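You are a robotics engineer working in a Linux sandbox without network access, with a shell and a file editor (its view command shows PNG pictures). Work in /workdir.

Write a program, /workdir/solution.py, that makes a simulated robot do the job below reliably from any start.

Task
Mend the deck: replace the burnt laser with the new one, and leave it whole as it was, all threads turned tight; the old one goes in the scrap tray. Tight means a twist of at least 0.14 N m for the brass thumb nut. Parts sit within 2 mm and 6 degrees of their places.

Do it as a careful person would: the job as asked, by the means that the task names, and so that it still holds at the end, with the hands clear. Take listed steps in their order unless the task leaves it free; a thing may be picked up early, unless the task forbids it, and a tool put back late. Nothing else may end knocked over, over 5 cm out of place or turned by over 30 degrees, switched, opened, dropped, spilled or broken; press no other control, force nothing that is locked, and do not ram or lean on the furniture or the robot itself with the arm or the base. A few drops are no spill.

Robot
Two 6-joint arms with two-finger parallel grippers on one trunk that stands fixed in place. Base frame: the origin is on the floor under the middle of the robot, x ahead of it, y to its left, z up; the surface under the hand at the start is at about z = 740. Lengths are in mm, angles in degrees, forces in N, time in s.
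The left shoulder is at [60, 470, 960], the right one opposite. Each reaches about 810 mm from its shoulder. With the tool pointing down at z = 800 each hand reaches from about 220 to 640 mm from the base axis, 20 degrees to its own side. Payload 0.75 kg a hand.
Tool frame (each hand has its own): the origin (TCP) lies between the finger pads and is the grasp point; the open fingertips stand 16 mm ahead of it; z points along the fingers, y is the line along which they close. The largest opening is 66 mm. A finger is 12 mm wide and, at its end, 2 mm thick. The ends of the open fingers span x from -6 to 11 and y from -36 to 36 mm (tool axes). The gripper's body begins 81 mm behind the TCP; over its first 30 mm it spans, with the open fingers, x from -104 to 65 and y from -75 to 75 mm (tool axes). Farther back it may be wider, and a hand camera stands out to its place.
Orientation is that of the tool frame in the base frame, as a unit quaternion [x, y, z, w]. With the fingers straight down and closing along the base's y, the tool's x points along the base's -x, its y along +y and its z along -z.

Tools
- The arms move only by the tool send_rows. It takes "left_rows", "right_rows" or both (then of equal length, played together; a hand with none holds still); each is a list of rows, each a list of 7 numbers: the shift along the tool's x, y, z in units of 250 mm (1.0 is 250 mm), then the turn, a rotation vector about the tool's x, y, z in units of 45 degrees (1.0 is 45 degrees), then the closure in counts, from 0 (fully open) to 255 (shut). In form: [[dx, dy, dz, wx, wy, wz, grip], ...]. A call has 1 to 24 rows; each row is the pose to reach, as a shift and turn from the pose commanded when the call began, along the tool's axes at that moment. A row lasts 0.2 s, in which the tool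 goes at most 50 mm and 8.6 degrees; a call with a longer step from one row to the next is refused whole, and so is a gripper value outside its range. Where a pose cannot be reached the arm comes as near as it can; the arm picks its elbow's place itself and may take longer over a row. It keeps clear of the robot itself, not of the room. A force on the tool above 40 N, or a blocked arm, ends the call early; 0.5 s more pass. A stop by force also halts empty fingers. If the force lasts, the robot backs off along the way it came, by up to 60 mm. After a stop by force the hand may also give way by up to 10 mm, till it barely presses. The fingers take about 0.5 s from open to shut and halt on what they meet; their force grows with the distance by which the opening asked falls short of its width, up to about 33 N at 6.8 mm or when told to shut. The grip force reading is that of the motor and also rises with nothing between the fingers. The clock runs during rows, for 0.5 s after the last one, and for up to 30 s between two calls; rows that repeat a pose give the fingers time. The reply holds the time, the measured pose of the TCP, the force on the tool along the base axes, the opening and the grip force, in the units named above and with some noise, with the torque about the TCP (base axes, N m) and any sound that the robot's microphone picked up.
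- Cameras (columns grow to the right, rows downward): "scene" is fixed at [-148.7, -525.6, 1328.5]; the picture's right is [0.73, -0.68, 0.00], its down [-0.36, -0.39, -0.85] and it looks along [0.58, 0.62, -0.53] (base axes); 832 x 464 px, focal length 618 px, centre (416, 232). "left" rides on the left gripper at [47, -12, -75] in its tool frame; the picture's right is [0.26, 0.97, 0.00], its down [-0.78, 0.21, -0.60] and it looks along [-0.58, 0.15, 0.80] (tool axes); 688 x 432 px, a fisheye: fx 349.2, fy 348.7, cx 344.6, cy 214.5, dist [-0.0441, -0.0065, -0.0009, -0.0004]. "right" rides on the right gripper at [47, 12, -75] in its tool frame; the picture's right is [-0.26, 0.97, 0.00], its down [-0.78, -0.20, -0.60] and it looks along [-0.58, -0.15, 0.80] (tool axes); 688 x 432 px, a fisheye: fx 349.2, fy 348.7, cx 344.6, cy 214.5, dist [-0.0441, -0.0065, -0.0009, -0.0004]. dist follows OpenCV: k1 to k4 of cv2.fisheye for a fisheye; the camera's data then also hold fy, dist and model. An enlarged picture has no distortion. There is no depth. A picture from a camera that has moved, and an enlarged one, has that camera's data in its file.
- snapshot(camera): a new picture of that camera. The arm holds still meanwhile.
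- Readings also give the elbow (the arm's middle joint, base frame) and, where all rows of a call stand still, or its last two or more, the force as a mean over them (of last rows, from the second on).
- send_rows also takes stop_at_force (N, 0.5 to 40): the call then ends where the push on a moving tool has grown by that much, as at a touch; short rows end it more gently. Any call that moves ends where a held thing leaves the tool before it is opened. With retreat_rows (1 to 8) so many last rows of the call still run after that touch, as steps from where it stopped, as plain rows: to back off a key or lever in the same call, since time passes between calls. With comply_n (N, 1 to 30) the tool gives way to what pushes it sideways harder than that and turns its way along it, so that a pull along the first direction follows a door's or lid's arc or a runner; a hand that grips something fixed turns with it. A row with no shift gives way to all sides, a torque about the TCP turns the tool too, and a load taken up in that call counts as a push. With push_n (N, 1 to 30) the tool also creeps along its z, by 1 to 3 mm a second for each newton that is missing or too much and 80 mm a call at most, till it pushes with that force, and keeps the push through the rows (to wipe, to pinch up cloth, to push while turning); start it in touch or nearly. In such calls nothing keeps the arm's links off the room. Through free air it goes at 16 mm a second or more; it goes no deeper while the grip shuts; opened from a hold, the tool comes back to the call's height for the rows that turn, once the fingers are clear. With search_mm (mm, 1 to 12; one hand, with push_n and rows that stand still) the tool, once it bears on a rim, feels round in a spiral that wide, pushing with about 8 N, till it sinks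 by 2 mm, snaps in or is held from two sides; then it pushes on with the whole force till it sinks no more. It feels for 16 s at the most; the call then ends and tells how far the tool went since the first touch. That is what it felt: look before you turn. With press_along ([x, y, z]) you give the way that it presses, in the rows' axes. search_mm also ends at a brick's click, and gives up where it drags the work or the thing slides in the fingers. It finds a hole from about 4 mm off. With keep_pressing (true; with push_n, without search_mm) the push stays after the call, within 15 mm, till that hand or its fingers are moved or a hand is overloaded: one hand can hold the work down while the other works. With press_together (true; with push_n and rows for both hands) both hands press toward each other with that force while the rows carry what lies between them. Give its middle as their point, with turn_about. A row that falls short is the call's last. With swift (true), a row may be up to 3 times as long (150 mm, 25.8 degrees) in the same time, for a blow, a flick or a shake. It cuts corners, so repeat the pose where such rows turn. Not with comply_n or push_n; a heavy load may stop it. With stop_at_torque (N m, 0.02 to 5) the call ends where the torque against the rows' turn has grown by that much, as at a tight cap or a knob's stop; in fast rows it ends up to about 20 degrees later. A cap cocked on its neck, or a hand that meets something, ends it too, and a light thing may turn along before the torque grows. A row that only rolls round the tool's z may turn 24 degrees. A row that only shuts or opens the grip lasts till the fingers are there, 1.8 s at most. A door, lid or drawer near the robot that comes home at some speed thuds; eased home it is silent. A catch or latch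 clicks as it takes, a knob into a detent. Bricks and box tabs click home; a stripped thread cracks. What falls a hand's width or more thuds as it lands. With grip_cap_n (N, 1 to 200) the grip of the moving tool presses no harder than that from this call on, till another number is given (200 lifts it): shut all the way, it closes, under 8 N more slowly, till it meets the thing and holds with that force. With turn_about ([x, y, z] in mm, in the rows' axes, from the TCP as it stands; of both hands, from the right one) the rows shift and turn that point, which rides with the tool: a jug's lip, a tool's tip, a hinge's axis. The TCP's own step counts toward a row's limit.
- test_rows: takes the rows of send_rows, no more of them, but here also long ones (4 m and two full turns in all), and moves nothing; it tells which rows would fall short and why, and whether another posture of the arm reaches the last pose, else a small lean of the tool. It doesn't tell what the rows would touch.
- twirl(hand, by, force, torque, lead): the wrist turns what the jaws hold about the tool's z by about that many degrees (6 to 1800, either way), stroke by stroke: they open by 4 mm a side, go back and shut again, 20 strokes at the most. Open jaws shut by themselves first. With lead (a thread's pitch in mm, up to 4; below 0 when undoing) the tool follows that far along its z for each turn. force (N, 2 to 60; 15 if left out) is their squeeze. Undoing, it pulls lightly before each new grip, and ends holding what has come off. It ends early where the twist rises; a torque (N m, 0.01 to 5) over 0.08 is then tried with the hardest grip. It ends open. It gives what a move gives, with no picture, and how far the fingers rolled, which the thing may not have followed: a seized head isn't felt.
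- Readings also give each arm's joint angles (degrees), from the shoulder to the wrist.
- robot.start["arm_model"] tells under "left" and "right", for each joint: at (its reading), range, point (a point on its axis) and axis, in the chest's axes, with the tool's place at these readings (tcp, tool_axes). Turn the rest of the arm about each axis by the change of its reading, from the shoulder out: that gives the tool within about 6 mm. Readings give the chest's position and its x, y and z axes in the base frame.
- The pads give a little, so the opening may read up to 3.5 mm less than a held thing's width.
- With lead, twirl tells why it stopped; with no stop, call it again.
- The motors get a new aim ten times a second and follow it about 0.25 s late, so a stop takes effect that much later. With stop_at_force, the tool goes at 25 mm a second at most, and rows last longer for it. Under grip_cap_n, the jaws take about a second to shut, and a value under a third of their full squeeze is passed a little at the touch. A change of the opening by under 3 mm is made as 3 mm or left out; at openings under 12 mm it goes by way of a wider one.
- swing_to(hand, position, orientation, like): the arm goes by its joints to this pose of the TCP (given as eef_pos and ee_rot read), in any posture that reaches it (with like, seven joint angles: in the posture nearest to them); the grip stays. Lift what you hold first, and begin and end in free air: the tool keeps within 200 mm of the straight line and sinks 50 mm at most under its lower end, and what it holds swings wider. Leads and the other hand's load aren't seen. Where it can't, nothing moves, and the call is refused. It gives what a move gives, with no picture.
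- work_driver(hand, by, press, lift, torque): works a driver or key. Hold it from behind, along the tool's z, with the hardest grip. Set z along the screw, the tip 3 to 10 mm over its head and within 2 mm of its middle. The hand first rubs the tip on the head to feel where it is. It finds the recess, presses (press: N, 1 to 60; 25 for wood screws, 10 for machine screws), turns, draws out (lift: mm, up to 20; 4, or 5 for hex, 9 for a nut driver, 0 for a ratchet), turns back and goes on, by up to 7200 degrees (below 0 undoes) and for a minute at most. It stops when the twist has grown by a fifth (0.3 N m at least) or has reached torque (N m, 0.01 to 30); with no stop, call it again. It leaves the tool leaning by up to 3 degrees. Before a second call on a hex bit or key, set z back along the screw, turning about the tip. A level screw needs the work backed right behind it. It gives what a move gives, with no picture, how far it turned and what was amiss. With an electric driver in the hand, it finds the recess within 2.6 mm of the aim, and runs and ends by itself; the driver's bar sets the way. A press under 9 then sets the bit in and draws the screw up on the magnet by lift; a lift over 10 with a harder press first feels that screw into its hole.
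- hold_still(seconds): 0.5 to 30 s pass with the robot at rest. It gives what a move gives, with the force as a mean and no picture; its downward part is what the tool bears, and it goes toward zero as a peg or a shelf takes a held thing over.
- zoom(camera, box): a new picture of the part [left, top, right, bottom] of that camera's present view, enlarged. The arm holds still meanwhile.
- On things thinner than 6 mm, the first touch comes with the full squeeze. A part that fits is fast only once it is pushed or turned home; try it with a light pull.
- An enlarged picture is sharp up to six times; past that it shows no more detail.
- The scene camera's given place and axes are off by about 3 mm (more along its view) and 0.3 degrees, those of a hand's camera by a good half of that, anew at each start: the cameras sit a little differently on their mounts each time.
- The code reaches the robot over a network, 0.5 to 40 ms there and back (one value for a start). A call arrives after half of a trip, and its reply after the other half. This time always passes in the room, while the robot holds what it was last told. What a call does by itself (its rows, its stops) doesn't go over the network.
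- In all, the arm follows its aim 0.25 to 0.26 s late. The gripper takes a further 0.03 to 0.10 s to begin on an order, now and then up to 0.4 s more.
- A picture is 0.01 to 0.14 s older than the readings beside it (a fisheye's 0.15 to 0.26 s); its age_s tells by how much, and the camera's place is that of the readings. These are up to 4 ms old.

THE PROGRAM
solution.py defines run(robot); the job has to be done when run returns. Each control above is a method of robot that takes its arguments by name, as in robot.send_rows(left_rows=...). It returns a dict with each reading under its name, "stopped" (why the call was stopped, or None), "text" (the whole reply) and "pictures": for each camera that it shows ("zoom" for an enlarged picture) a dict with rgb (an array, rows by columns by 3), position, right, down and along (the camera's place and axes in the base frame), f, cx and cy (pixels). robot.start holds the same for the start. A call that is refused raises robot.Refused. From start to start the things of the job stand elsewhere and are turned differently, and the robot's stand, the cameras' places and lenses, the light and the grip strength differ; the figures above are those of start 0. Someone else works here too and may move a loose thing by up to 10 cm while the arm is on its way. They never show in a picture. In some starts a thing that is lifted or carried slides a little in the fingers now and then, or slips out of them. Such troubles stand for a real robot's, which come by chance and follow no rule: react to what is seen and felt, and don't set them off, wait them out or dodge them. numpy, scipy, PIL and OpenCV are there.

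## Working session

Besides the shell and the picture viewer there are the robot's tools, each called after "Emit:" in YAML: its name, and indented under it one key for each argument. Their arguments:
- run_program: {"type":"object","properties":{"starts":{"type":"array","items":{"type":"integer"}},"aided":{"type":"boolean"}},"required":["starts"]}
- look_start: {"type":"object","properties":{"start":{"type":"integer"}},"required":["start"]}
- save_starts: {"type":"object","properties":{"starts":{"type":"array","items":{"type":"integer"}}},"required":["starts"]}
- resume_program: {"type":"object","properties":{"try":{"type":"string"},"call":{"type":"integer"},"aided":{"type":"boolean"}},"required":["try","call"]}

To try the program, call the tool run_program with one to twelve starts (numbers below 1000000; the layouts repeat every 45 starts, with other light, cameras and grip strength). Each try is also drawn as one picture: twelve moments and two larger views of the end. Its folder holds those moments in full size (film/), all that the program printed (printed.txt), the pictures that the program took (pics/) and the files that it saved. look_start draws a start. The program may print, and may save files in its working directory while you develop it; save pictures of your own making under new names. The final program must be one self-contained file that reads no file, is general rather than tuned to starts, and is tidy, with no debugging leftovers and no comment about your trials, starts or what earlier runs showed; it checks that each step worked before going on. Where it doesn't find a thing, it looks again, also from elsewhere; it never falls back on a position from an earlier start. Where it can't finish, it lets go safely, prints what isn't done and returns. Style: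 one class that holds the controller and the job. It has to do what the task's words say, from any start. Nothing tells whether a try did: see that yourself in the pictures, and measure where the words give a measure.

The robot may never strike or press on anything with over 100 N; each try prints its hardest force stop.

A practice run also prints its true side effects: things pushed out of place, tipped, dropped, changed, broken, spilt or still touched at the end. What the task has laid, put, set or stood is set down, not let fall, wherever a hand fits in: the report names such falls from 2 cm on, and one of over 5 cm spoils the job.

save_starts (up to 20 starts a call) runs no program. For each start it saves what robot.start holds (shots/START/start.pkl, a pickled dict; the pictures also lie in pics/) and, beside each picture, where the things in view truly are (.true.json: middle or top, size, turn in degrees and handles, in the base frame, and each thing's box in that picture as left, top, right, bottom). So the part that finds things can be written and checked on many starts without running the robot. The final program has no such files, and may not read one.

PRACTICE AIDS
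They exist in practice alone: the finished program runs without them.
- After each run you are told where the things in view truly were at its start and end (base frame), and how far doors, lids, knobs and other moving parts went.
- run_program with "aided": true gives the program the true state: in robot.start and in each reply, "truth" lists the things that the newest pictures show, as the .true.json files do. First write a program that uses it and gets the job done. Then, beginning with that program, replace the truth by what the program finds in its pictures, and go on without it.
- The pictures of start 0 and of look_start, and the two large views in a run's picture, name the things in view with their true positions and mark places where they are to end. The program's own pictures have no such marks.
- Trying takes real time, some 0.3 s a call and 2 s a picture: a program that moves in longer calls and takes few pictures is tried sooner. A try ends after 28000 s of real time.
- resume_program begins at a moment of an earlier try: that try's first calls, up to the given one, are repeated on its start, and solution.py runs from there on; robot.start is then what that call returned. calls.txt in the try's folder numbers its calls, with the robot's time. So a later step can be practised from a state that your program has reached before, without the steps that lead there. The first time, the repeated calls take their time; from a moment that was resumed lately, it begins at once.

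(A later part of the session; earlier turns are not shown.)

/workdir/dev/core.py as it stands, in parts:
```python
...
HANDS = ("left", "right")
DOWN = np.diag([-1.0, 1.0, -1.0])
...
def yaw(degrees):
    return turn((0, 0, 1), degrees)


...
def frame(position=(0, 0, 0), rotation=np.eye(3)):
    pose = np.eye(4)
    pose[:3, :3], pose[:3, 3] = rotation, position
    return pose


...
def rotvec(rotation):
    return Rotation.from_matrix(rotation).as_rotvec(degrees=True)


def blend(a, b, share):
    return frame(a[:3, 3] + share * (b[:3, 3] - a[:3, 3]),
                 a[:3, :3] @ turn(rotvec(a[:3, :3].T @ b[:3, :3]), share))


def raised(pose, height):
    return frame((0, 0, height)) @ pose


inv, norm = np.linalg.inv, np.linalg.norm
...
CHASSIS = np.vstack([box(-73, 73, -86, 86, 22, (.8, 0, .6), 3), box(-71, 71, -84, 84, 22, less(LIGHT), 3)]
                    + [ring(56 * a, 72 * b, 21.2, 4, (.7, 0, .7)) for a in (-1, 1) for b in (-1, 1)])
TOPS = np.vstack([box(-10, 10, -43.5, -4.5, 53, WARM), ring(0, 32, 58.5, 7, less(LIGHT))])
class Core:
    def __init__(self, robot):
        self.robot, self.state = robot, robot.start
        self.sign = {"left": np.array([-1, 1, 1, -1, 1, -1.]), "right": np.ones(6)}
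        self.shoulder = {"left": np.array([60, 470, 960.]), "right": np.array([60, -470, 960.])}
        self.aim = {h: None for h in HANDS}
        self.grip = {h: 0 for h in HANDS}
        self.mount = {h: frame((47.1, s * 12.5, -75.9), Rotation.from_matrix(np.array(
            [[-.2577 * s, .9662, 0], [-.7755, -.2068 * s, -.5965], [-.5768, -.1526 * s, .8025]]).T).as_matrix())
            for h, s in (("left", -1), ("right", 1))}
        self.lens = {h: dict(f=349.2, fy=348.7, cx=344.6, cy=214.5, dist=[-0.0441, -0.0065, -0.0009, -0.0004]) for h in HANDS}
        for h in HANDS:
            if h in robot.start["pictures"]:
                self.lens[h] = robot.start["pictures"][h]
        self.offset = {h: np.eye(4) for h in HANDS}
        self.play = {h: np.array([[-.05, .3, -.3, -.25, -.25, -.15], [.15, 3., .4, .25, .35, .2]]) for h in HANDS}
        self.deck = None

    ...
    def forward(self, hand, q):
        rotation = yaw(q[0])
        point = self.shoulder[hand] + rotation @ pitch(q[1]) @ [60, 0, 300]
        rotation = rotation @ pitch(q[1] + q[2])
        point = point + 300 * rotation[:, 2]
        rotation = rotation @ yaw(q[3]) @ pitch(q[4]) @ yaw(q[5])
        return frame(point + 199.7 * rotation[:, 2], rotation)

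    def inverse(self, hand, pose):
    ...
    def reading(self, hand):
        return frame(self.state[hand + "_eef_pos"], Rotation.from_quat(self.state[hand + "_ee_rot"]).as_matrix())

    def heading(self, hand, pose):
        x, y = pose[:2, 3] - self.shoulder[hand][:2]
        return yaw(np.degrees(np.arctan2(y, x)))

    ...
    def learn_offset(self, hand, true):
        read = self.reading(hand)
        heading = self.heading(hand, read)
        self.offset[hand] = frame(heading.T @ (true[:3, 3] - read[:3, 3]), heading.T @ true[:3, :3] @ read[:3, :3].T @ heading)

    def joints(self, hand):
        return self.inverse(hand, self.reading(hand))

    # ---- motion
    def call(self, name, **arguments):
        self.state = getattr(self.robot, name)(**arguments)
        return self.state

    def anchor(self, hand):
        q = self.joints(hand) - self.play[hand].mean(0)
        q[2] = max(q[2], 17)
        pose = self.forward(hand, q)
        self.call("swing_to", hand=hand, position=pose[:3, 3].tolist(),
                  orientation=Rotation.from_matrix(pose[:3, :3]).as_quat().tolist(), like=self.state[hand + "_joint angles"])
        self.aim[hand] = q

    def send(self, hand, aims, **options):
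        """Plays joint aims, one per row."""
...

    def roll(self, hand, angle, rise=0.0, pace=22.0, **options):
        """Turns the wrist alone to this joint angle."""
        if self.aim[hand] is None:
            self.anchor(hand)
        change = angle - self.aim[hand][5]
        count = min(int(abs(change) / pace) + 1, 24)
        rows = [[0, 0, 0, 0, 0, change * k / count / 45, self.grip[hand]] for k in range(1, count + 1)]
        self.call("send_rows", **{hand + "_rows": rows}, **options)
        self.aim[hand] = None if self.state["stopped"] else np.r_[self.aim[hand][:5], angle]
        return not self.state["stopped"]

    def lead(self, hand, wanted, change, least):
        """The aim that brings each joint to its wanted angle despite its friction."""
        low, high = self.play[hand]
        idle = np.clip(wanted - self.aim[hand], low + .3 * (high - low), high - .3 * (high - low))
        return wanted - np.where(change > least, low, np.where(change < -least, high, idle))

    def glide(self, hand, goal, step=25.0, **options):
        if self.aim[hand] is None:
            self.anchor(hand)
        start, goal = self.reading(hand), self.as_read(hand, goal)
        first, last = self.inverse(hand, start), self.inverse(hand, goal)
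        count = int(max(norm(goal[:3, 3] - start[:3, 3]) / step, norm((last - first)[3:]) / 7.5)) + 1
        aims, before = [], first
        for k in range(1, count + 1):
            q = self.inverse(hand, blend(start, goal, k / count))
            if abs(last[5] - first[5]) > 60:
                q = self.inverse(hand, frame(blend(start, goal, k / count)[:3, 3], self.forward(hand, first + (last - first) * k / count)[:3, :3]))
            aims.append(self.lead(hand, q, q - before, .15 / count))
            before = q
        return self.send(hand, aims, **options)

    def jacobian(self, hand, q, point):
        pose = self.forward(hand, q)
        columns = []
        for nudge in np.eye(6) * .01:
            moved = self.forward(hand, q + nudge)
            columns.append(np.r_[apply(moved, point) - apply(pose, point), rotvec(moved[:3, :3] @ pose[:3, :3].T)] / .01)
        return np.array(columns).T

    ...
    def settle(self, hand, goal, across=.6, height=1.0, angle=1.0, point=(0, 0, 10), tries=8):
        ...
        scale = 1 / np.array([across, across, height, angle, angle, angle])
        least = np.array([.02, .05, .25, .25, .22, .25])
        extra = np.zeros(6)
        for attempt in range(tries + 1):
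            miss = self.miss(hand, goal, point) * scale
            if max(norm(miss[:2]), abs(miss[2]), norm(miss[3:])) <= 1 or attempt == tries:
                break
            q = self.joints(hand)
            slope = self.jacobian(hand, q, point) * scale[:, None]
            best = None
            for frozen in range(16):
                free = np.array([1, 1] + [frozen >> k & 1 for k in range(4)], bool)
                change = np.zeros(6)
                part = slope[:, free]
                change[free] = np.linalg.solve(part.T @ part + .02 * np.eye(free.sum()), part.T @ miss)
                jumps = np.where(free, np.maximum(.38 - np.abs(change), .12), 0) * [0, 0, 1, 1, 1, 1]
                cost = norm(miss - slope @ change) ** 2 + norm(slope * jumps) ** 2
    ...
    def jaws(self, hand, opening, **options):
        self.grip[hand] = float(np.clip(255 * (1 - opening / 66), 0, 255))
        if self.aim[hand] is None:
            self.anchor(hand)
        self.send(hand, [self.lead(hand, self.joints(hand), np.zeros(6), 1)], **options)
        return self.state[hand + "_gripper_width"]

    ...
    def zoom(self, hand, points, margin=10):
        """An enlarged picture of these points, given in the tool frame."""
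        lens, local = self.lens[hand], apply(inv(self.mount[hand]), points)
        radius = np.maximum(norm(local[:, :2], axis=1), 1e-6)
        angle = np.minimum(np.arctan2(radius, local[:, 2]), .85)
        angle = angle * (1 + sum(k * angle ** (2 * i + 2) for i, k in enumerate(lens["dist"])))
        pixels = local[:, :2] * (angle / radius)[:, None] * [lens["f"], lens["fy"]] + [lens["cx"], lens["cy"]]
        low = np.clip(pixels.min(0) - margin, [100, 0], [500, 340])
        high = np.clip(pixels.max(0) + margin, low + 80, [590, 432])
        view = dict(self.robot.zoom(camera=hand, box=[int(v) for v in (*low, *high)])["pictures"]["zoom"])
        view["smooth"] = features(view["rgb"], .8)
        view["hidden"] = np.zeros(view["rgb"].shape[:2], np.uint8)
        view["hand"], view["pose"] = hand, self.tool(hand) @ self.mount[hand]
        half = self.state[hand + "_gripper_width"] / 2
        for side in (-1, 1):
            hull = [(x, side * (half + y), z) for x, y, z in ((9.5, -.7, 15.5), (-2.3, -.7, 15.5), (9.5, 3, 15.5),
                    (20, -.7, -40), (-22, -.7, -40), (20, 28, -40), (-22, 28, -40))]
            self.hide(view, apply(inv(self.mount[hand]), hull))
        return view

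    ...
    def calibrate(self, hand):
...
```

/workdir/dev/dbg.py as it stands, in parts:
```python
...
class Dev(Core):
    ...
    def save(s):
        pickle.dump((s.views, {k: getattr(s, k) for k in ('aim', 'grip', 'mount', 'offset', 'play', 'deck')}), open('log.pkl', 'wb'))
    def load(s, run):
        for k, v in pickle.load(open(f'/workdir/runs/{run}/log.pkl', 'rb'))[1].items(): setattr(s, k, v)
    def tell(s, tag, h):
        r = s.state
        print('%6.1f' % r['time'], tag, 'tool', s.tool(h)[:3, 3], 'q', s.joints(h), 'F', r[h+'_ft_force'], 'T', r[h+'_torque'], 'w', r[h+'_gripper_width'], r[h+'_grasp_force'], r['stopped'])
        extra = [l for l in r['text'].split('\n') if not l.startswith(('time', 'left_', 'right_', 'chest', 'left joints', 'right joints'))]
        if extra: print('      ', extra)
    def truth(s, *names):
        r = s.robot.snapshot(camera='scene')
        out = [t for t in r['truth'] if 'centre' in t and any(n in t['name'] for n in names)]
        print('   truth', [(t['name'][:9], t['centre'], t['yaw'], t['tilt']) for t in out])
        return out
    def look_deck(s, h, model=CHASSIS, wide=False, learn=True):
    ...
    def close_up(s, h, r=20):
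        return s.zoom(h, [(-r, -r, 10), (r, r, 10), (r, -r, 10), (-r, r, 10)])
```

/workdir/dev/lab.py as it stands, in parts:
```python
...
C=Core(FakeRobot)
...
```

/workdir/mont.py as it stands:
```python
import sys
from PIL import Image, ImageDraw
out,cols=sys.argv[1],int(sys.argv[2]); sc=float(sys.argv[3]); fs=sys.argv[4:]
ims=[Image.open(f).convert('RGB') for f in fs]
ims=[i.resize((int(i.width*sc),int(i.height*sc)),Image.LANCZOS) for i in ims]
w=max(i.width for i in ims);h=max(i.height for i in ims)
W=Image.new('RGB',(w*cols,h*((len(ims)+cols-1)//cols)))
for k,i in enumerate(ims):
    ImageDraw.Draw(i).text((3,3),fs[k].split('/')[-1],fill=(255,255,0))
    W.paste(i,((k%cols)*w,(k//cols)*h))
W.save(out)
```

View /workdir/pics/m.png

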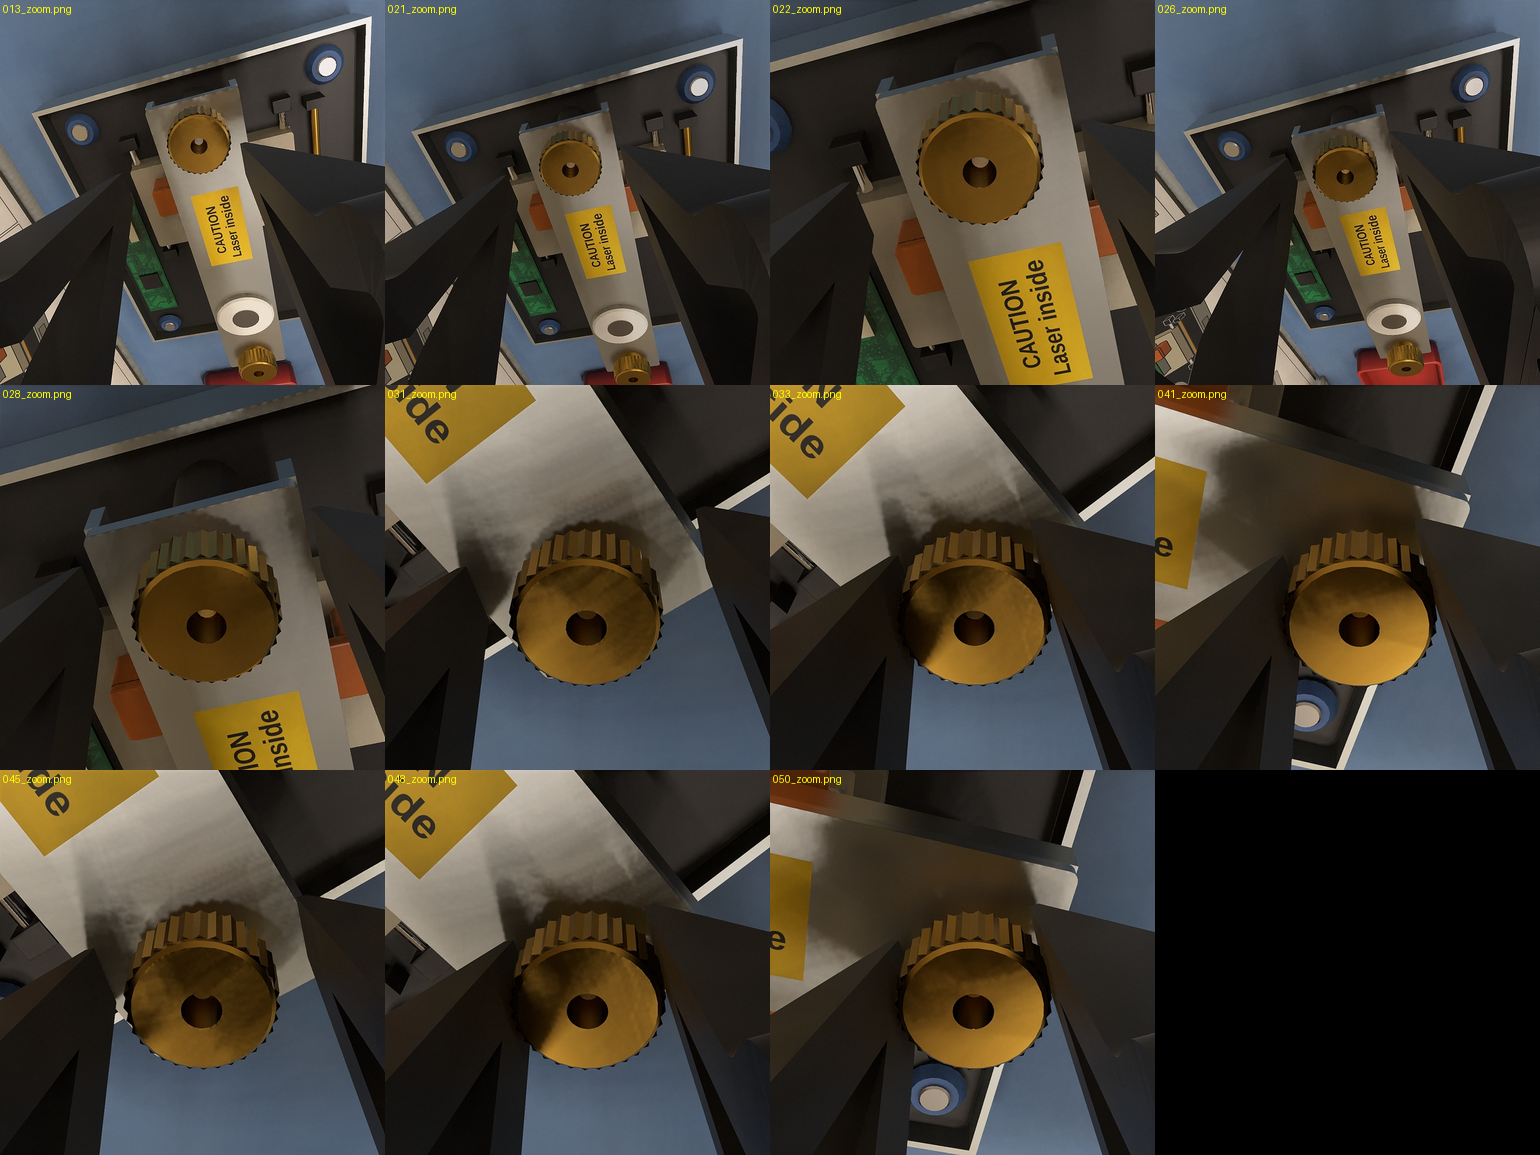

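```bash
cd /workdir/dev && cat > t2.py <<'E'
from lab import *
V,S=pickle.load(open('/workdir/runs/011_start0/log.pkl','rb'))
for v in V:
    if 'T' in v:
        h=v['hand']; print(v['t'],v['tool'][:3,3],'dq',C.inverse(h,v['tool'])-C.inverse(h,v['read']),'dp',v['tool'][:3,3]-v['read'][:3,3],rotvec(v['tool'][:3,:3]@v['read'][:3,:3].T))
E
python3 t2.py; cat e4.py; sed -n 1,60p ba3.py
```

```text
8.4 [360.02 -87.38 903.77] dq [-1.61 -0.71  1.67  2.1   1.65  0.83] dp [ -2.78 -14.38  -1.83] [-0.82  3.2  -2.95]
12.6 [ 370.35 -105.86  847.27] dq [-1.67  0.86 -1.29  2.15  3.22  0.28] dp [ 2.25 -9.06 -1.43] [-0.95  3.23 -2.99]
17.1 [ 365.01 -110.07  840.65] dq [-1.63  0.81 -1.21  2.06  3.23  0.35] dp [ 2.11 -9.27 -1.55] [-1.07  3.15 -3.06]
20.1 [ 365.59 -109.55  822.01] dq [-1.61  0.58 -1.22  2.04  3.2   0.35] dp [ 2.59 -8.65  0.31] [-0.87  2.96 -3.06]
def run(robot):
    d=Dev(robot); d.verbose=0
    D=np.array(d.truth('drive deck chassis')[0]['centre']); D[2]=0
    d.swing('left',[280,300,1050],DOWN)
    d.swing('right',[280,-300,1050],DOWN)
    for h,sg in (('right',-1),('left',1)):
        d.move(h,D+[-10,sg*60,930],DOWN)
        for yaw in (0,45,90,135,180):
            R=Rz(np.radians(-sg*yaw))@DOWN
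            d.move(h,D+[-10,sg*60,890],R,hold=2)
            d.zoom(h,[140,0,550,260],'roll')
        d.move(h,D+[-30,sg*60,930],Rz(np.radians(-sg*90))@DOWN)
        d.move(h,D+[-30,sg*60,930],DOWN)
        d.move(h,D+[-110,sg*130,850],Ry(np.radians(5))@DOWN)
        for g in (0,100,170,255):
            d.move(h,*d.cmd[h],grip=g,hold=2)
            d.zoom(h,[205,80,485,280] if g<150 else [275,110,415,250],'finger')
            print(h,g,d.r[h+'_gripper_width'],d.r[h+'_grasp_force'])
        d.move(h,[280,sg*300,1000],DOWN,grip=0)
    d.save()
import sys; sys.path.insert(0,'/workdir/dev')
from vis import *; from fit import *; from kin import *
from scipy.optimize import least_squares
np.set_printoptions(precision=2,suppress=True,linewidth=200)
DARK=(0,-.3,-.7)
def fmodel(m,w):
    xa,xb,z,e,t,db,dc,dy,dby=m; out=[]
    for s in (-1,1):
        y=s*(w/2+e); A=np.array([xa,y,z]);B=np.array([xb,y,z]);C=np.array([xa,y+s*t,z])
        out+=[line_n(A,B,(0,-s,0),14),line_n(B+np.array([db,s*dby,-1])*1,B+np.array([db,s*dby,-1])*16,(0,-s,0),20),line_n(C+np.array([dc,s*dy,-1])*1,C+np.array([dc,s*dy,-1])*12,(1,0,1),20)]
    return np.vstack(out)
def line_n(a,b,out,n):
    P=a+(b-a)*((np.arange(n)+1)/(n+1))[:,None]
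    return np.hstack([P,np.tile(np.r_[(b-a)/np.linalg.norm(b-a),out,DARK],(n,1))])
def TT(c):
    p,R=pose(c['reading'],c['hand']); T=np.eye(4);T[:3,:3]=R;T[:3,3]=p; return T
data={}
for st in (0,2,5,10,12,25):
    log,sh=pickle.load(open(f'runs/008_start{st}/log.pkl','rb'))
    for h in ('right','left'):
        cs=[c for c in sh if c['hand']==h]
        Ks=[np.linalg.inv(TT(c))@camT(c) for c in cs]
        K=np.eye(4);K[:3,3]=np.mean([k[:3,3] for k in Ks],0);K[:3,:3]=Rot.from_matrix([k[:3,:3] for k in Ks]).mean().as_matrix()
        data[st,h]=(K,[c for c in cs if c['tag']=='finger'][:3],[c for c in cs if c['tag']=='roll'])
        print(st,h,K[:3,3],K[:3,2]*100,cs[5]['f'],cs[5]['cx'])
K,f,_=data[0,'right']
def tri(o):
    A=[];b=[]
    for c,uv,y in o:
        d=K[:3,:3]@np.r_[(np.array(uv)-[c['cx'],c['cy']])/c['f'],1]; d/=np.linalg.norm(d); Pm=np.eye(3)-np.outer(d,d); A.append(Pm); b.append(Pm@(K[:3,3]-[0,y,0]))
    return np.linalg.lstsq(np.vstack(A),np.concatenate(b),rcond=None)[0]
print(tri([(f[0],(88,330),-33),(f[2],(115,213),-11)]),tri([(f[0],(566,210),33),(f[2],(456,126),11)]))
print(tri([(f[0],(118,387),-33),(f[2],(165,347),-11)]),tri([(f[0],(571,281),33),(f[2],(488,267),11)]))
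print(tri([(f[0],(80,332),-33),(f[2],(93,218),-11)]),tri([(f[0],(578,207),33),(f[2],(480,119),11)]))
if __name__=='__main__' and len(sys.argv)>1:
  m=np.array(eval(sys.argv[1]),float); keys=list(data); off=np.zeros((len(keys),3))
  def Tof(k,o):
    K=data[keys[k]][0].copy(); K[:3,3]+=o; return np.linalg.inv(K)
  for it,s in enumerate((30,25,20,14,10,7,5,3,2,1.5,1.5,1.5)):
    meas=[]
    for k,key in enumerate(keys):
        for c in data[key][1]:
            w=c['reading'][key[1]+'_gripper_width']
            Q,uv,n,o,q,ok=edges(c,fmodel(m,w),Tof(k,off[k]),int(2.5*s+1),s); meas.append((k,c,w,uv+n*o[:,None],n,np.sqrt(q)))
    def res(x):
        r=[x[9:]*.1]
        for k,c,w,uv,n,q in meas:
            T=Tof(k,x[9+3*k:12+3*k]); r.append(((pix(c,fmodel(x[:9],w)[:,:3]@T[:3,:3].T+T[:3,3])-uv)*n).sum(1)*q)
        return np.concatenate(r)
    S=least_squares(res,np.r_[m,off.ravel()],loss='cauchy',f_scale=.4*s,max_nfev=6); m=S.x[:9]; off=S.x[9:].reshape(-1,3)
    print(s,m,np.median(np.abs(S.fun)),np.mean([q.mean() for *_,q in meas]))
  Mdeck=np.vstack([rect(-73,73,-86,86,770,RED,3),rect(-71,71,-84,84,770,neg(LIGHT),3)]+[circle(56*a,72*b,769.2,4,RED) for a in(-1,1) for b in (-1,1)]+[rect(-10,10,-43.5,-4.5,801,WARM)]+[circle(0,y,815,3,neg(WARM)) for y in(-70,70)]+[circle(0,32,806.5,7,neg(LIGHT))])
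  rng=np.random.default_rng(0); errs={}
  for k,key in enumerate(keys):
    K=np.linalg.inv(Tof(k,off[k])); last=np.eye(4); E_=[]
    for c in data[key][2]:
        TD=np.eye(4); TD[:2,3]=[t for t in c['reading']['truth'] if t['name'].startswith('drive')][0]['centre'][:2] if any(t['name'].startswith('drive') for t in c['reading']['truth']) else TDl; TDl=TD[:2,3]
        Tt=TT(c); best=None
        for j in range(150):
            E=upd(np.eye(4),np.r_[rng.normal(0,3,3),rng.normal(0,.03,3)])
```

```bash
cd /workdir/dev && python3 - <<'E'
s=open('core.py').read()
a=s.index('    def heading('); b=s.index('    # ---- motion')
s=s[:a]+'''    def joints(self, hand):
        return self.inverse(hand, self.reading(hand))

    def tool(self, hand):
        return self.forward(hand, self.joints(hand) + self.offset[hand])

    def learn_offset(self, hand, true):
        self.offset[hand] = (self.inverse(hand, true) - self.joints(hand) + 180) % 360 - 180

'''+s[b:]
s=s.replace("self.offset = {h: np.eye(4) for h in HANDS}","self.offset = {h: np.zeros(6) for h in HANDS}\n        self.rested = True")
s=s.replace('''        self.state = getattr(self.robot, name)(**arguments)
''','''        self.state = getattr(self.robot, name)(**arguments)
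        self.rested = name == "hold_still"
''')
a=s.index('        start, goal = self.reading(hand), self.as_read'); b=s.index('    def jacobian')
s=s[:a]+'''        first, last = self.joints(hand), self.inverse(hand, goal) - self.offset[hand]
        start, end = (self.forward(hand, np.r_[q[:5], 0]) for q in (first, last))
        count = int(max(norm(end[:3, 3] - start[:3, 3]) / step, norm((last - first)[3:]) / 7.5)) + 1
        aims, before = [], first
        for share in np.arange(1, count + 1) / count:
            q = self.inverse(hand, blend(start, end, share))
            q[5] = first[5] + share * (last[5] - first[5])
            aims.append(self.lead(hand, q, q - before, .15 / count))
            before = q
        return self.send(hand, aims, **options)

'''+s[b:]
s=s.replace("slope = self.jacobian(hand, q, point)","slope = self.jacobian(hand, q + self.offset[hand], point)")
s=s.replace('''        lens, local = self.lens[hand]''','''        if not self.rested:
            self.call("hold_still", seconds=.5)
        lens, local = self.lens[hand]''')
open('core.py','w').write(s)
E
cat > e8.py <<'E'
def run(robot):
    d=Dev(robot)
    try:
        D=np.array(d.truth('drive deck')[0]['centre']); D[2]=748; d.deck=frame(D)
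        at=lambda x,y,z,a=0: d.deck@frame((x,y,z),yaw(a)@DOWN)
        d.glide('left',frame((280,300,1000),DOWN))
        h='right'
        d.glide(h,at(-100,-150,130)); d.calibrate(h)
        d.glide(h,at(0,-30,160)); d.look_deck(h,np.vstack([CHASSIS,TOPS]),True); print(d.offset[h])
        d.glide(h,at(0,-70,100,90)); d.jaws(h,36); d.look_deck(h); print(d.offset[h])
        d.glide(h,at(0,-70,74,90),step=6)
        d.settle(h,at(0,-70,73,90),tries=4); d.look_deck(h); d.settle(h,at(0,-70,73,90),tries=4); d.tell('down',h); print(d.offset[h])
        for k in range(10):
            d.roll(h,168)
            R=d.tool(h)[:3,:3]; g=at(0,-70,73+.9*k,np.degrees(np.arctan2(-R[1,0],-R[0,0])))
            d.settle(h,g,across=1,tries=3)
            d.jaws(h,0)
            d.roll(h,-168); d.tell('roll',h)
            d.close_up(h); d.truth('nut','deck')
            if k<9: d.jaws(h,30)
        d.glide(h,raised(d.tool(h),25),step=5); d.tell('up',h); d.close_up(h); d.truth('nut','deck')
    finally: d.save()
E
cd .. && cat dev/core.py dev/dbg.py dev/e8.py > solution.py
```

```text
(no output)
```

Emit:
run_program:
  starts: [0]
  aided: true

```text
start 0: the program ran to its end; ended at 147 s after 116 calls; force stops 0; side effects: drive nut1 is still touched; picture: runs/012_start0/film.png
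truly, at the start (base frame, mm): new laser middle [345.0, -270.0, 756.0], turned -145.0 degrees; clamp bridge middle [365.0, -40.0, 798.0], turned -90.0 degrees; laser clip middle [365.0, -76.0, 782.0], turned -90.0 degrees; brass thumb nut middle [365.0, 30.0, 808.0], turned -90.0 degrees; brass thumb nut middle [365.0, -110.0, 808.0], turned -90.0 degrees; burnt laser middle [365.0, -66.0, 776.0], turned -90.0 degrees; scrap tray top [380.0, 175.0, 752.0], turned -90.0 degrees; drive deck chassis middle [365.0, -40.0, 779.0], turned -90.0 degrees; scrap tray middle [380.0, 175.0, 759.0], turned -90.0 degrees; blue job tray middle [325.0, -40.0, 767.0], turned -90.0 degrees; leaflet middle [583.0, -13.0, 873.0], turned -89.0 degrees
truly, at the end (base frame, mm): new laser middle [345.0, -270.0, 756.0], turned -145.0 degrees; clamp bridge middle [365.0, -41.0, 798.0], turned -90.0 degrees; laser clip middle [365.0, -77.0, 782.0], turned -90.0 degrees; brass thumb nut middle [365.0, 29.0, 808.0], turned -90.0 degrees; brass thumb nut middle [362.0, -113.0, 837.0], turned 19.0 degrees; burnt laser middle [365.0, -67.0, 776.0], turned -90.0 degrees; scrap tray top [380.0, 175.0, 752.0], turned -90.0 degrees; drive deck chassis middle [365.0, -41.0, 779.0], turned -90.0 degrees; blue job tray middle [325.0, -40.0, 767.0], turned -90.0 degrees; leaflet middle [583.0, -13.0, 873.0], turned -89.0 degrees; scrap tray middle [380.0, 175.0, 759.0], turned -90.0 degrees
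 76.0 settle right 3 [ 0.03  0.67 -0.41 -0.16  0.61 -0.06]
  81.2 roll tool [ 364.85 -110.68  824.92] q [  51.37   31.95   89.61   -2.27   55.16 -167.66] F [3.3, 4.2, 1.3] T [-0.11, 0.27, -0.04] w 20.3 32.9 None
   truth [('brass thu', [365.0, 29.0, 808.0], -90.0, 0), ('brass thu', [364.0, -111.0, 812.0], 146.0, 0), ('drive dec', [365.0, -41.0, 779.0], -90.0, 0)]
  89.5 settle right 3 [-0.96 -0.81 -0.55 -0.69  0.83  0.1 ]
  94.4 roll tool [ 366.74 -109.73  826.59] q [  51.25   31.55   89.98   -2.22   54.21 -167.18] F [5.3, 6.7, -0.7] T [-0.1, 0.3, -0.07] w 20.3 33.3 None
   truth [('brass thu', [365.0, 29.0, 808.0], -90.0, 0), ('brass thu', [365.0, -111.0, 813.0], 118.0, 0), ('drive dec', [365.0, -41.0, 779.0], -90.0, 0)]
 102.7 settle right 3 [-0.91 -0.01 -0.43 -0.74  0.4  -0.02]
 107.7 roll tool [ 365.32 -110.81  826.06] q [  51.16   31.82   89.59   -1.84   55.22 -167.6 ] F [0.4, 1.2, 1.7] T [-0.32, 0.18, 0.03] w 20.8 33.4 None
   truth [('brass thu', [365.0, 29.0, 808.0], -90.0, 0), ('brass thu', [365.0, -112.0, 813.0], 92.0, 1), ('drive dec', [365.0, -41.0, 779.0], -90.0, 0)]
 115.2 settle right 2 [-0.65  0.3  -0.02 -0.4   0.59  0.16]
 119.7 roll tool [ 365.83 -110.77  828.03] q [  51.25   31.65   89.48   -2.22   55.44 -167.57] F [0.6, 1.5, 0.1] T [0.0, 0.0, -0.01] w 20.8 33.3 None
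   truth [('brass thu', [365.0, 29.0, 808.0], -90.0, 0), ('brass thu', [365.0, -112.0, 814.0], 68.0, 1), ('drive dec', [365.0, -41.0, 779.0], -90.0, 0)]
 126.5 settle right 1 [-0.58  0.62 -0.3  -0.37  0.74  0.42]
 131.5 roll tool [ 365.64 -111.09  828.91] q [  51.32   31.48   89.58   -2.41   55.47 -167.4 ] F [-3.0, -3.3, 0.8] T [0.03, -0.07, 0.03] w 20.4 32.9 None
   truth [('brass thu', [365.0, 29.0, 808.0], -90.0, 0), ('brass thu', [365.0, -112.0, 814.0], 45.0, 1), ('drive dec', [365.0, -41.0, 779.0], -90.0, 0)]
 139.1 settle right 2 [ 0.56 -0.5  -0.04 -0.63  0.46 -0.11]
 143.7 roll tool [ 365.03 -110.99  829.14] q [  51.19   31.32   89.82   -1.87   55.24 -167.46] F [2.4, 3.2, 0.0] T [-0.14, 0.16, -0.02] w 20.3 32.5 None
   truth [('brass thu', [365.0, 29.0, 808.0], -90.0, 0), ('brass thu', [364.0, -111.0, 813.0], 19.0, 1), ('drive dec', [365.0, -41.0, 779.0], -90.0, 0)]
 146.3 up tool [ 363.11 -112.27  852.3 ] q [  51.2    28.99   88.93   -1.7    58.82 -167.85] F [-0.5, -2.1, -8.0] T [0.23, -0.25, -0.01] w 20.3 33.1 None
   truth [('brass thu', [365.0, 29.0, 808.0], -90.0, 0), ('brass thu', [362.0, -113.0, 837.0], 19.0, 1), ('drive dec', [365.0, -41.0, 779.0], -90.0, 0)]
```

```bash
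cd /workdir; cut -c1-200 runs/012_start0/printed.txt; tail -3 runs/012_start0/calls.txt
```

```text
   truth [('drive dec', [365.0, -40.0, 779.0], -90.0, 0)]
   7.5 calib right 0.84 [ 1.86  1.99 -2.31]
  10.5 look right 0.7 [ 1.52 -9.   -0.79] [-0.77  3.22 -2.49] at [ -0.08 -40.7  156.91]
[-1.62  0.63 -0.86  2.13  2.81  0.39]
  16.1 look right 0.71 [ 0.3   0.18 -0.03] [-0.17  0.05  0.07] at [  0.55 -70.49 101.79]
[-1.6   0.78 -1.12  2.05  3.08  0.38]
  18.5 settle right 1 [ 0.38  0.19 -0.76 -0.12  0.01  0.01]
  19.5 look right 0.7 [0.1  0.07 0.23] [-0.07 -0.01 -0.04] at [ -0.58 -70.54  73.49]
  20.4 settle right 1 [-0.38 -0.26  0.16 -0.2   0.19  0.14]
  20.4 down tool [ 365.35 -109.78  820.84] q [ 51.3   32.64  89.25  -2.    55.04 -40.6 ] F [3.1, 3.0, 4.8] T [-0.23, 0.29, -0.04] w 36.0 0.1 None
[-1.58  0.81 -1.22  1.98  3.2   0.47]
  25.1 settle right 3 [ 0.94  1.3   2.58  0.31 -0.19  0.16]
  30.1 roll tool [ 363.28 -111.32  818.74] q [  51.39   32.88   89.29   -2.05   55.52 -167.36] F [1.1, 2.6, 5.9] T [0.17, -0.24, -0.03] w 20.8 32.9 None
   truth [('brass thu', [365.0, 29.0, 808.0], -90.0, 0), ('brass thu', [364.0, -111.0, 809.0], -115.0, 0), ('drive dec', [365.0, -41.0, 779.0], -90.0, 0)]
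  38.4 settle right 3 [-0.68  0.3  -0.04 -0.35  0.23  0.  ]
  42.8 roll tool [ 365.03 -110.45  822.16] q [  51.26   32.41   89.38   -1.95   55.17 -167.08] F [-1.7, -2.7, 1.0] T [0.16, 0.25, -0.08] w 20.8 33.6 None
   truth [('brass thu', [365.0, 29.0, 808.0], -90.0, 0), ('brass thu', [365.0, -111.0, 810.0], -139.0, 0), ('drive dec', [365.0, -41.0, 779.0], -90.0, 0)]
  49.6 settle right 1 [ 0.34  0.61 -0.37 -0.19  0.19  0.09]
  54.8 roll tool [ 364.82 -110.62  824.46] q [  51.23   32.04   89.55   -1.87   55.2  -168.13] F [-3.3, -4.1, 0.8] T [0.23, -0.11, -0.02] w 20.4 32.6 None
   truth [('brass thu', [365.0, 29.0, 808.0], -90.0, 0), ('brass thu', [364.0, -111.0, 811.0], -161.0, 0), ('drive dec', [365.0, -41.0, 779.0], -90.0, 0)]
  62.7 settle right 3 [0.55 1.68 1.33 0.09 0.22 0.16]
  67.7 roll tool [ 363.92 -111.24  823.38] q [  51.38   32.14   89.61   -2.18   55.34 -167.19] F [0.6, 1.5, -1.6] T [0.35, -0.03, -0.05] w 20.4 32.9 None
   truth [('brass thu', [365.0, 29.0, 808.0], -90.0, 0), ('brass thu', [364.0, -111.0, 811.0], 173.0, 0), ('drive dec', [365.0, -41.0, 779.0], -90.0, 0)]
  76.0 settle right 3 [ 0.03  0.67 -0.41 -0.16  0.61 -0.06]
  81.2 roll tool [ 364.85 -110.68  824.92] q [  51.37   31.95   89.61   -2.27   55.16 -167.66] F [3.3, 4.2, 1.3] T [-0.11, 0.27, -0.04] w 20.3 32.9 None
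   truth [('brass thu', [365.0, 29.0, 808.0], -90.0, 0), ('brass thu', [364.0, -111.0, 812.0], 146.0, 0), ('drive dec', [365.0, -41.0, 779.0], -90.0, 0)]
  89.5 settle right 3 [-0.96 -0.81 -0.55 -0.69  0.83  0.1 ]
  94.4 roll tool [ 366.74 -109.73  826.59] q [  51.25   31.55   89.98   -2.22   54.21 -167.18] F [5.3, 6.7, -0.7] T [-0.1, 0.3, -0.07] w 20.3 33.3 None
   truth [('brass thu', [365.0, 29.0, 808.0], -90.0, 0), ('brass thu', [365.0, -111.0, 813.0], 118.0, 0), ('drive dec', [365.0, -41.0, 779.0], -90.0, 0)]
 102.7 settle right 3 [-0.91 -0.01 -0.43 -0.74  0.4  -0.02]
 107.7 roll tool [ 365.32 -110.81  826.06] q [  51.16   31.82   89.59   -1.84   55.22 -167.6 ] F [0.4, 1.2, 1.7] T [-0.32, 0.18, 0.03] w 20.8 33.4 None
   truth [('brass thu', [365.0, 29.0, 808.0], -90.0, 0), ('brass thu', [365.0, -112.0, 813.0], 92.0, 1), ('drive dec', [365.0, -41.0, 779.0], -90.0, 0)]
 115.2 settle right 2 [-0.65  0.3  -0.02 -0.4   0.59  0.16]
 119.7 roll tool [ 365.83 -110.77  828.03] q [  51.25   31.65   89.48   -2.22   55.44 -167.57] F [0.6, 1.5, 0.1] T [0.0, 0.0, -0.01] w 20.8 33.3 None
   truth [('brass thu', [365.0, 29.0, 808.0], -90.0, 0), ('brass thu', [365.0, -112.0, 814.0], 68.0, 1), ('drive dec', [365.0, -41.0, 779.0], -90.0, 0)]
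 126.5 settle right 1 [-0.58  0.62 -0.3  -0.37  0.74  0.42]
 131.5 roll tool [ 365.64 -111.09  828.91] q [  51.32   31.48   89.58   -2.41   55.47 -167.4 ] F [-3.0, -3.3, 0.8] T [0.03, -0.07, 0.03] w 20.4 32.9 None
   truth [('brass thu', [365.0, 29.0, 808.0], -90.0, 0), ('brass thu', [365.0, -112.0, 814.0], 45.0, 1), ('drive dec', [365.0, -41.0, 779.0], -90.0, 0)]
 139.1 settle right 2 [ 0.56 -0.5  -0.04 -0.63  0.46 -0.11]
 143.7 roll tool [ 365.03 -110.99  829.14] q [  51.19   31.32   89.82   -1.87   55.24 -167.46] F [2.4, 3.2, 0.0] T [-0.14, 0.16, -0.02] w 20.3 32.5 None
   truth [('brass thu', [365.0, 29.0, 808.0], -90.0, 0), ('brass thu', [364.0, -111.0, 813.0], 19.0, 1), ('drive dec', [365.0, -41.0, 779.0], -90.0, 0)]
 146.3 up tool [ 363.11 -112.27  852.3 ] q [  51.2    28.99   88.93   -1.7    58.82 -167.85] F [-0.5, -2.1, -8.0] T [0.23, -0.25, -0.01] w 20.3 33.1 None
   truth [('brass thu', [365.0, 29.0, 808.0], -90.0, 0), ('brass thu', [362.0, -113.0, 837.0], 19.0, 1), ('drive dec', [365.0, -41.0, 779.0], -90.0, 0)]
114 147.4 s hold_still
115 147.4 s zoom
116 147.4 s snapshot
```

```bash
cd /workdir/dev && python3 - <<'E'
s=open('core.py').read()
a=s.index('    def roll('); b=s.index('    def lead(')
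s=s[:a]+'''    def roll(self, hand, angle, opening=None, pace=23.9, **options):
        """Sets the jaws, then turns the wrist alone to this joint angle."""
        if self.aim[hand] is None:
            self.anchor(hand)
        if opening is not None:
            self.grip[hand] = 255 * (1 - opening / 66)
        change = angle - self.aim[hand][5]
        count = min(int(abs(change) / pace) + 1, 23)
        rows = [[0, 0, 0, 0, 0, change * k / count / 45, self.grip[hand]] for k in range(opening is None, count + 1)]
        self.call("send_rows", **{hand + "_rows": rows}, **options)
        self.aim[hand] = None if self.state["stopped"] else np.r_[self.aim[hand][:5], angle]
        return not self.state["stopped"]

'''+s[b:]
open('core.py','w').write(s)
E
cat > e9.py <<'E'
def run(robot):
    d=Dev(robot); d.load('012_start0')
    try:
        at=lambda x,y,z,a=0: d.deck@frame((x,y,z),yaw(a)@DOWN)
        def heading(h):
            R=d.tool(h)[:3,:3]; return np.degrees(np.arctan2(-R[1,0],-R[0,0]))
        h='right'
        d.glide(h,at(-120,-140,104,45)); d.close_up(h)
        d.glide(h,at(-120,-140,21,45),step=12); d.tell('down',h); d.close_up(h)
        d.jaws(h,40); d.close_up(h); d.glide(h,at(-120,-140,60,45)); d.close_up(h,30); d.glide(h,at(-120,-140,120,0)); d.close_up(h,40)
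        d.glide(h,frame((280,-300,1000),DOWN)); d.jaws(h,66)
        h='left'
        d.glide(h,at(-120,100,130)); d.calibrate(h)
        d.glide(h,at(0,30,160)); d.look_deck(h,np.vstack([CHASSIS,TOPS]),True); print(d.offset[h])
        d.glide(h,at(0,70,100,-90)); d.jaws(h,32); d.look_deck(h)
        d.glide(h,at(0,70,75,-90),step=6); d.look_deck(h)
        for k in range(7):
            try: d.roll(h,168,30,pace=48,swift=True)
            except robot.Refused as e: print(e); d.roll(h,168,30)
            d.tell('back',h)
            d.settle(h,at(0,70,74+.9*k,heading(h)),across=1.2,height=1.5,angle=1.5,tries=3)
            d.roll(h,-168,0)
        d.glide(h,raised(d.tool(h),25),step=5); d.close_up(h); d.truth('nut','deck')
        d.glide(h,at(-120,130,104,-45)); d.glide(h,at(-120,130,20,-45),step=12); d.tell('down',h); d.close_up(h)
        d.jaws(h,40); d.glide(h,at(-120,130,60,-45)); d.close_up(h,30); d.glide(h,frame((280,300,1000),DOWN))
        d.truth('nut','deck')
        h='right'
        d.glide(h,at(0,0,150,90)); d.jaws(h,50); d.look_deck(h); d.glide(h,at(0,0,90,90)); d.look_deck(h); d.close_up(h,40)
        d.glide(h,at(0,0,58,90),step=8); d.settle(h,at(0,0,57,90),tries=4); d.look_deck(h); d.close_up(h,40)
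        d.jaws(h,0); d.tell('grip',h); d.close_up(h,40); d.truth('bridge','deck')
        d.glide(h,raised(d.tool(h),30),step=4); d.tell('up',h); d.look_deck(h); d.truth('bridge','deck')
    finally: d.save()
E
cd .. && cat dev/core.py dev/dbg.py dev/e9.py > solution.py
```

```text
(no output)
```

Emit:
resume_program:
  try: "012_start0"
  call: 116
  aided: true

```text
start 0: the program ran to its end; ended at 283 s after 102 calls; force stops 0; side effects: drive bridge is still touched; picture: runs/013_start0/film.png
truly, at the start (base frame, mm): new laser middle [345.0, -270.0, 756.0], turned -145.0 degrees; clamp bridge middle [365.0, -40.0, 798.0], turned -90.0 degrees; laser clip middle [365.0, -76.0, 782.0], turned -90.0 degrees; brass thumb nut middle [365.0, 30.0, 808.0], turned -90.0 degrees; brass thumb nut middle [365.0, -110.0, 808.0], turned -90.0 degrees; burnt laser middle [365.0, -66.0, 776.0], turned -90.0 degrees; scrap tray top [380.0, 175.0, 752.0], turned -90.0 degrees; drive deck chassis middle [365.0, -40.0, 779.0], turned -90.0 degrees; scrap tray middle [380.0, 175.0, 759.0], turned -90.0 degrees; blue job tray middle [325.0, -40.0, 767.0], turned -90.0 degrees; leaflet middle [583.0, -13.0, 873.0], turned -89.0 degrees
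truly, at the end (base frame, mm): new laser middle [345.0, -270.0, 756.0], turned -145.0 degrees; clamp bridge middle [363.0, -42.0, 825.0], turned -90.0 degrees; laser clip middle [365.0, -77.0, 782.0], turned -90.0 degrees; brass thumb nut middle [244.0, 91.0, 755.0], turned -76.0 degrees; brass thumb nut middle [245.0, -186.0, 755.0], turned -153.0 degrees; burnt laser middle [365.0, -67.0, 776.0], turned -90.0 degrees; scrap tray top [380.0, 175.0, 752.0], turned -90.0 degrees; drive deck chassis middle [364.0, -41.0, 779.0], turned -90.0 degrees; blue job tray middle [325.0, -40.0, 767.0], turned -90.0 degrees; leaflet middle [583.0, -13.0, 873.0], turned -89.0 degrees; scrap tray middle [380.0, 175.0, 759.0], turned -90.0 degrees
28  68.3  167.16] F [-6.0, 7.2, 1.4] T [-0.15, -0.03, 0.02] w 30.4 0.0 None
 206.3 settle left 3 [-0.    0.46  0.17 -0.07  0.3   0.01]
row 2 steps farther than a row can; nothing moved
 214.2 back tool [365.03  29.32 823.71] q [-54.44  43.99  67.05  -3.32  67.59 167.17] F [-6.4, 8.0, -0.8] T [-0.32, -0.1, 0.04] w 30.4 0.1 None
 214.2 settle left 0 [-0.1   0.7   0.98  0.08  0.36 -0.  ]
row 2 steps farther than a row can; nothing moved
 222.1 back tool [365.43  29.01 824.22] q [-54.45  43.98  66.97  -3.25  67.59 167.14] F [3.2, -3.2, 2.0] T [0.03, 0.18, 0.04] w 30.4 0.1 None
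 222.1 settle left 0 [-0.52  1.02  1.38  0.13  0.47 -0.  ]
row 2 steps farther than a row can; nothing moved
 230.2 back tool [365.44  28.91 824.42] q [-54.46  43.98  66.93  -3.25  67.63 167.13] F [-2.8, 3.1, 1.2] T [-0.03, 0.09, 0.09] w 30.4 0.1 None
 231.6 settle left 2 [ 0.65 -0.75 -0.67 -0.41  0.08 -0.04]
row 2 steps farther than a row can; nothing moved
 239.3 back tool [364.22  30.02 831.24] q [-54.44  43.12  67.18  -3.41  68.29 167.42] F [6.0, -6.9, -3.7] T [0.25, 0.25, 0.01] w 30.7 0.0 None
 241.5 settle left 3 [ 0.51 -0.95 -0.29 -0.18  0.34  0.12]
   truth [('brass thu', [363.0, 31.0, 837.0], 80.0, 1), ('brass thu', [245.0, -186.0, 755.0], -153.0, 0), ('drive dec', [364.0, -41.0, 779.0], -90.0, 0)]
 256.3 down tool [243.16  90.37 770.47] q [-63.25  31.   104.38  -3.7   43.56 -20.35] F [0.2, -1.5, 9.1] T [0.36, 0.05, -0.13] w 20.8 32.7 None
   truth [('brass thu', [244.0, 91.0, 755.0], -76.0, 0), ('brass thu', [245.0, -186.0, 755.0], -153.0, 0), ('drive dec', [364.0, -41.0, 779.0], -90.0, 0)]
 269.6 look right 0.72 [0.2  1.1  0.11] [-0.01  0.1  -0.2 ] at [ -0.76  -0.99 145.9 ]
 271.9 look right 0.68 [-0.1   0.04  0.37] [-0.04 -0.13 -0.  ] at [-1.25 -1.89 86.47]
 276.6 settle right 4 [ 0.23  1.08  2.65  0.02 -0.11  0.08]
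 277.6 look right 0.66 [-0.66  0.07  0.03] [ 0.01 -0.16  0.04] at [-0.76 -0.81 54.76]
 279.0 grip tool [364.47 -40.03 803.13] q [ 56.13  43.95  71.77  -1.92  61.2  -35.99] F [5.0, 7.7, -0.4] T [-0.14, -0.02, 0.01] w 33.0 32.8 None
   truth [('clamp bri', [364.0, -40.0, 799.0], -90.0, 1), ('drive dec', [364.0, -41.0, 779.0], -90.0, 0)]
 282.3 up tool [363.07 -41.89 828.09] q [ 56.12  41.7   70.88  -1.88  64.94 -36.12] F [-0.6, 0.2, -8.4] T [0.25, -0.24, 0.01] w 33.0 32.7 None
 283.3 look right 0.63 [ 0.16  0.03 -0.43] [ 0.09 -0.05 -0.1 ] at [-1.56 -1.65 81.35]
   truth [('clamp bri', [363.0, -42.0, 825.0], -90.0, 1), ('drive dec', [364.0, -41.0, 779.0], -90.0, 0)]
```

```bash
cd /workdir; head -9 runs/013_start0/printed.txt | cut -c1-200; python3 mont.py pics/m.png 5 0.45 $(ls runs/013_start0/pics/*zoom.png | tail -n 20)
```

```text
 156.8 down tool [ 243.13 -183.33  770.28] q [ 59.06  21.41 123.77  -2.15  32.57  12.29] F [-2.4, -2.9, 15.7] T [-0.29, 0.07, 0.02] w 20.3 33.2 None
 172.6 calib left 0.74 [-0.16  0.76  1.68]
 175.4 look left 0.61 [ 2.23  1.46 -2.67] [ 2.84 -2.37 -2.36] at [  1.23  33.16 153.63]
[-0.98  1.49 -2.23  3.54  1.86  1.42]
 181.0 look left 0.65 [-1.32  2.24 -0.71] [ 0.04 -0.01  0.09] at [ -1.65  72.   101.1 ]
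 183.7 look left 0.62 [ 0.34 -0.23  0.46] [-0.04 -0.03 -0.02] at [ 0.29 69.86 74.45]
row 2 steps farther than a row can; nothing moved
 185.8 back tool [366.98  28.94 821.97] q [-54.26  44.4   66.62  -3.43  67.57 167.66] F [-2.5, 0.5, 2.0] T [-0.09, -0.17, -0.03] w 29.0 0.0 None
 186.5 settle left 1 [-0.14  0.    0.2  -0.17  0.06  0.46]
```

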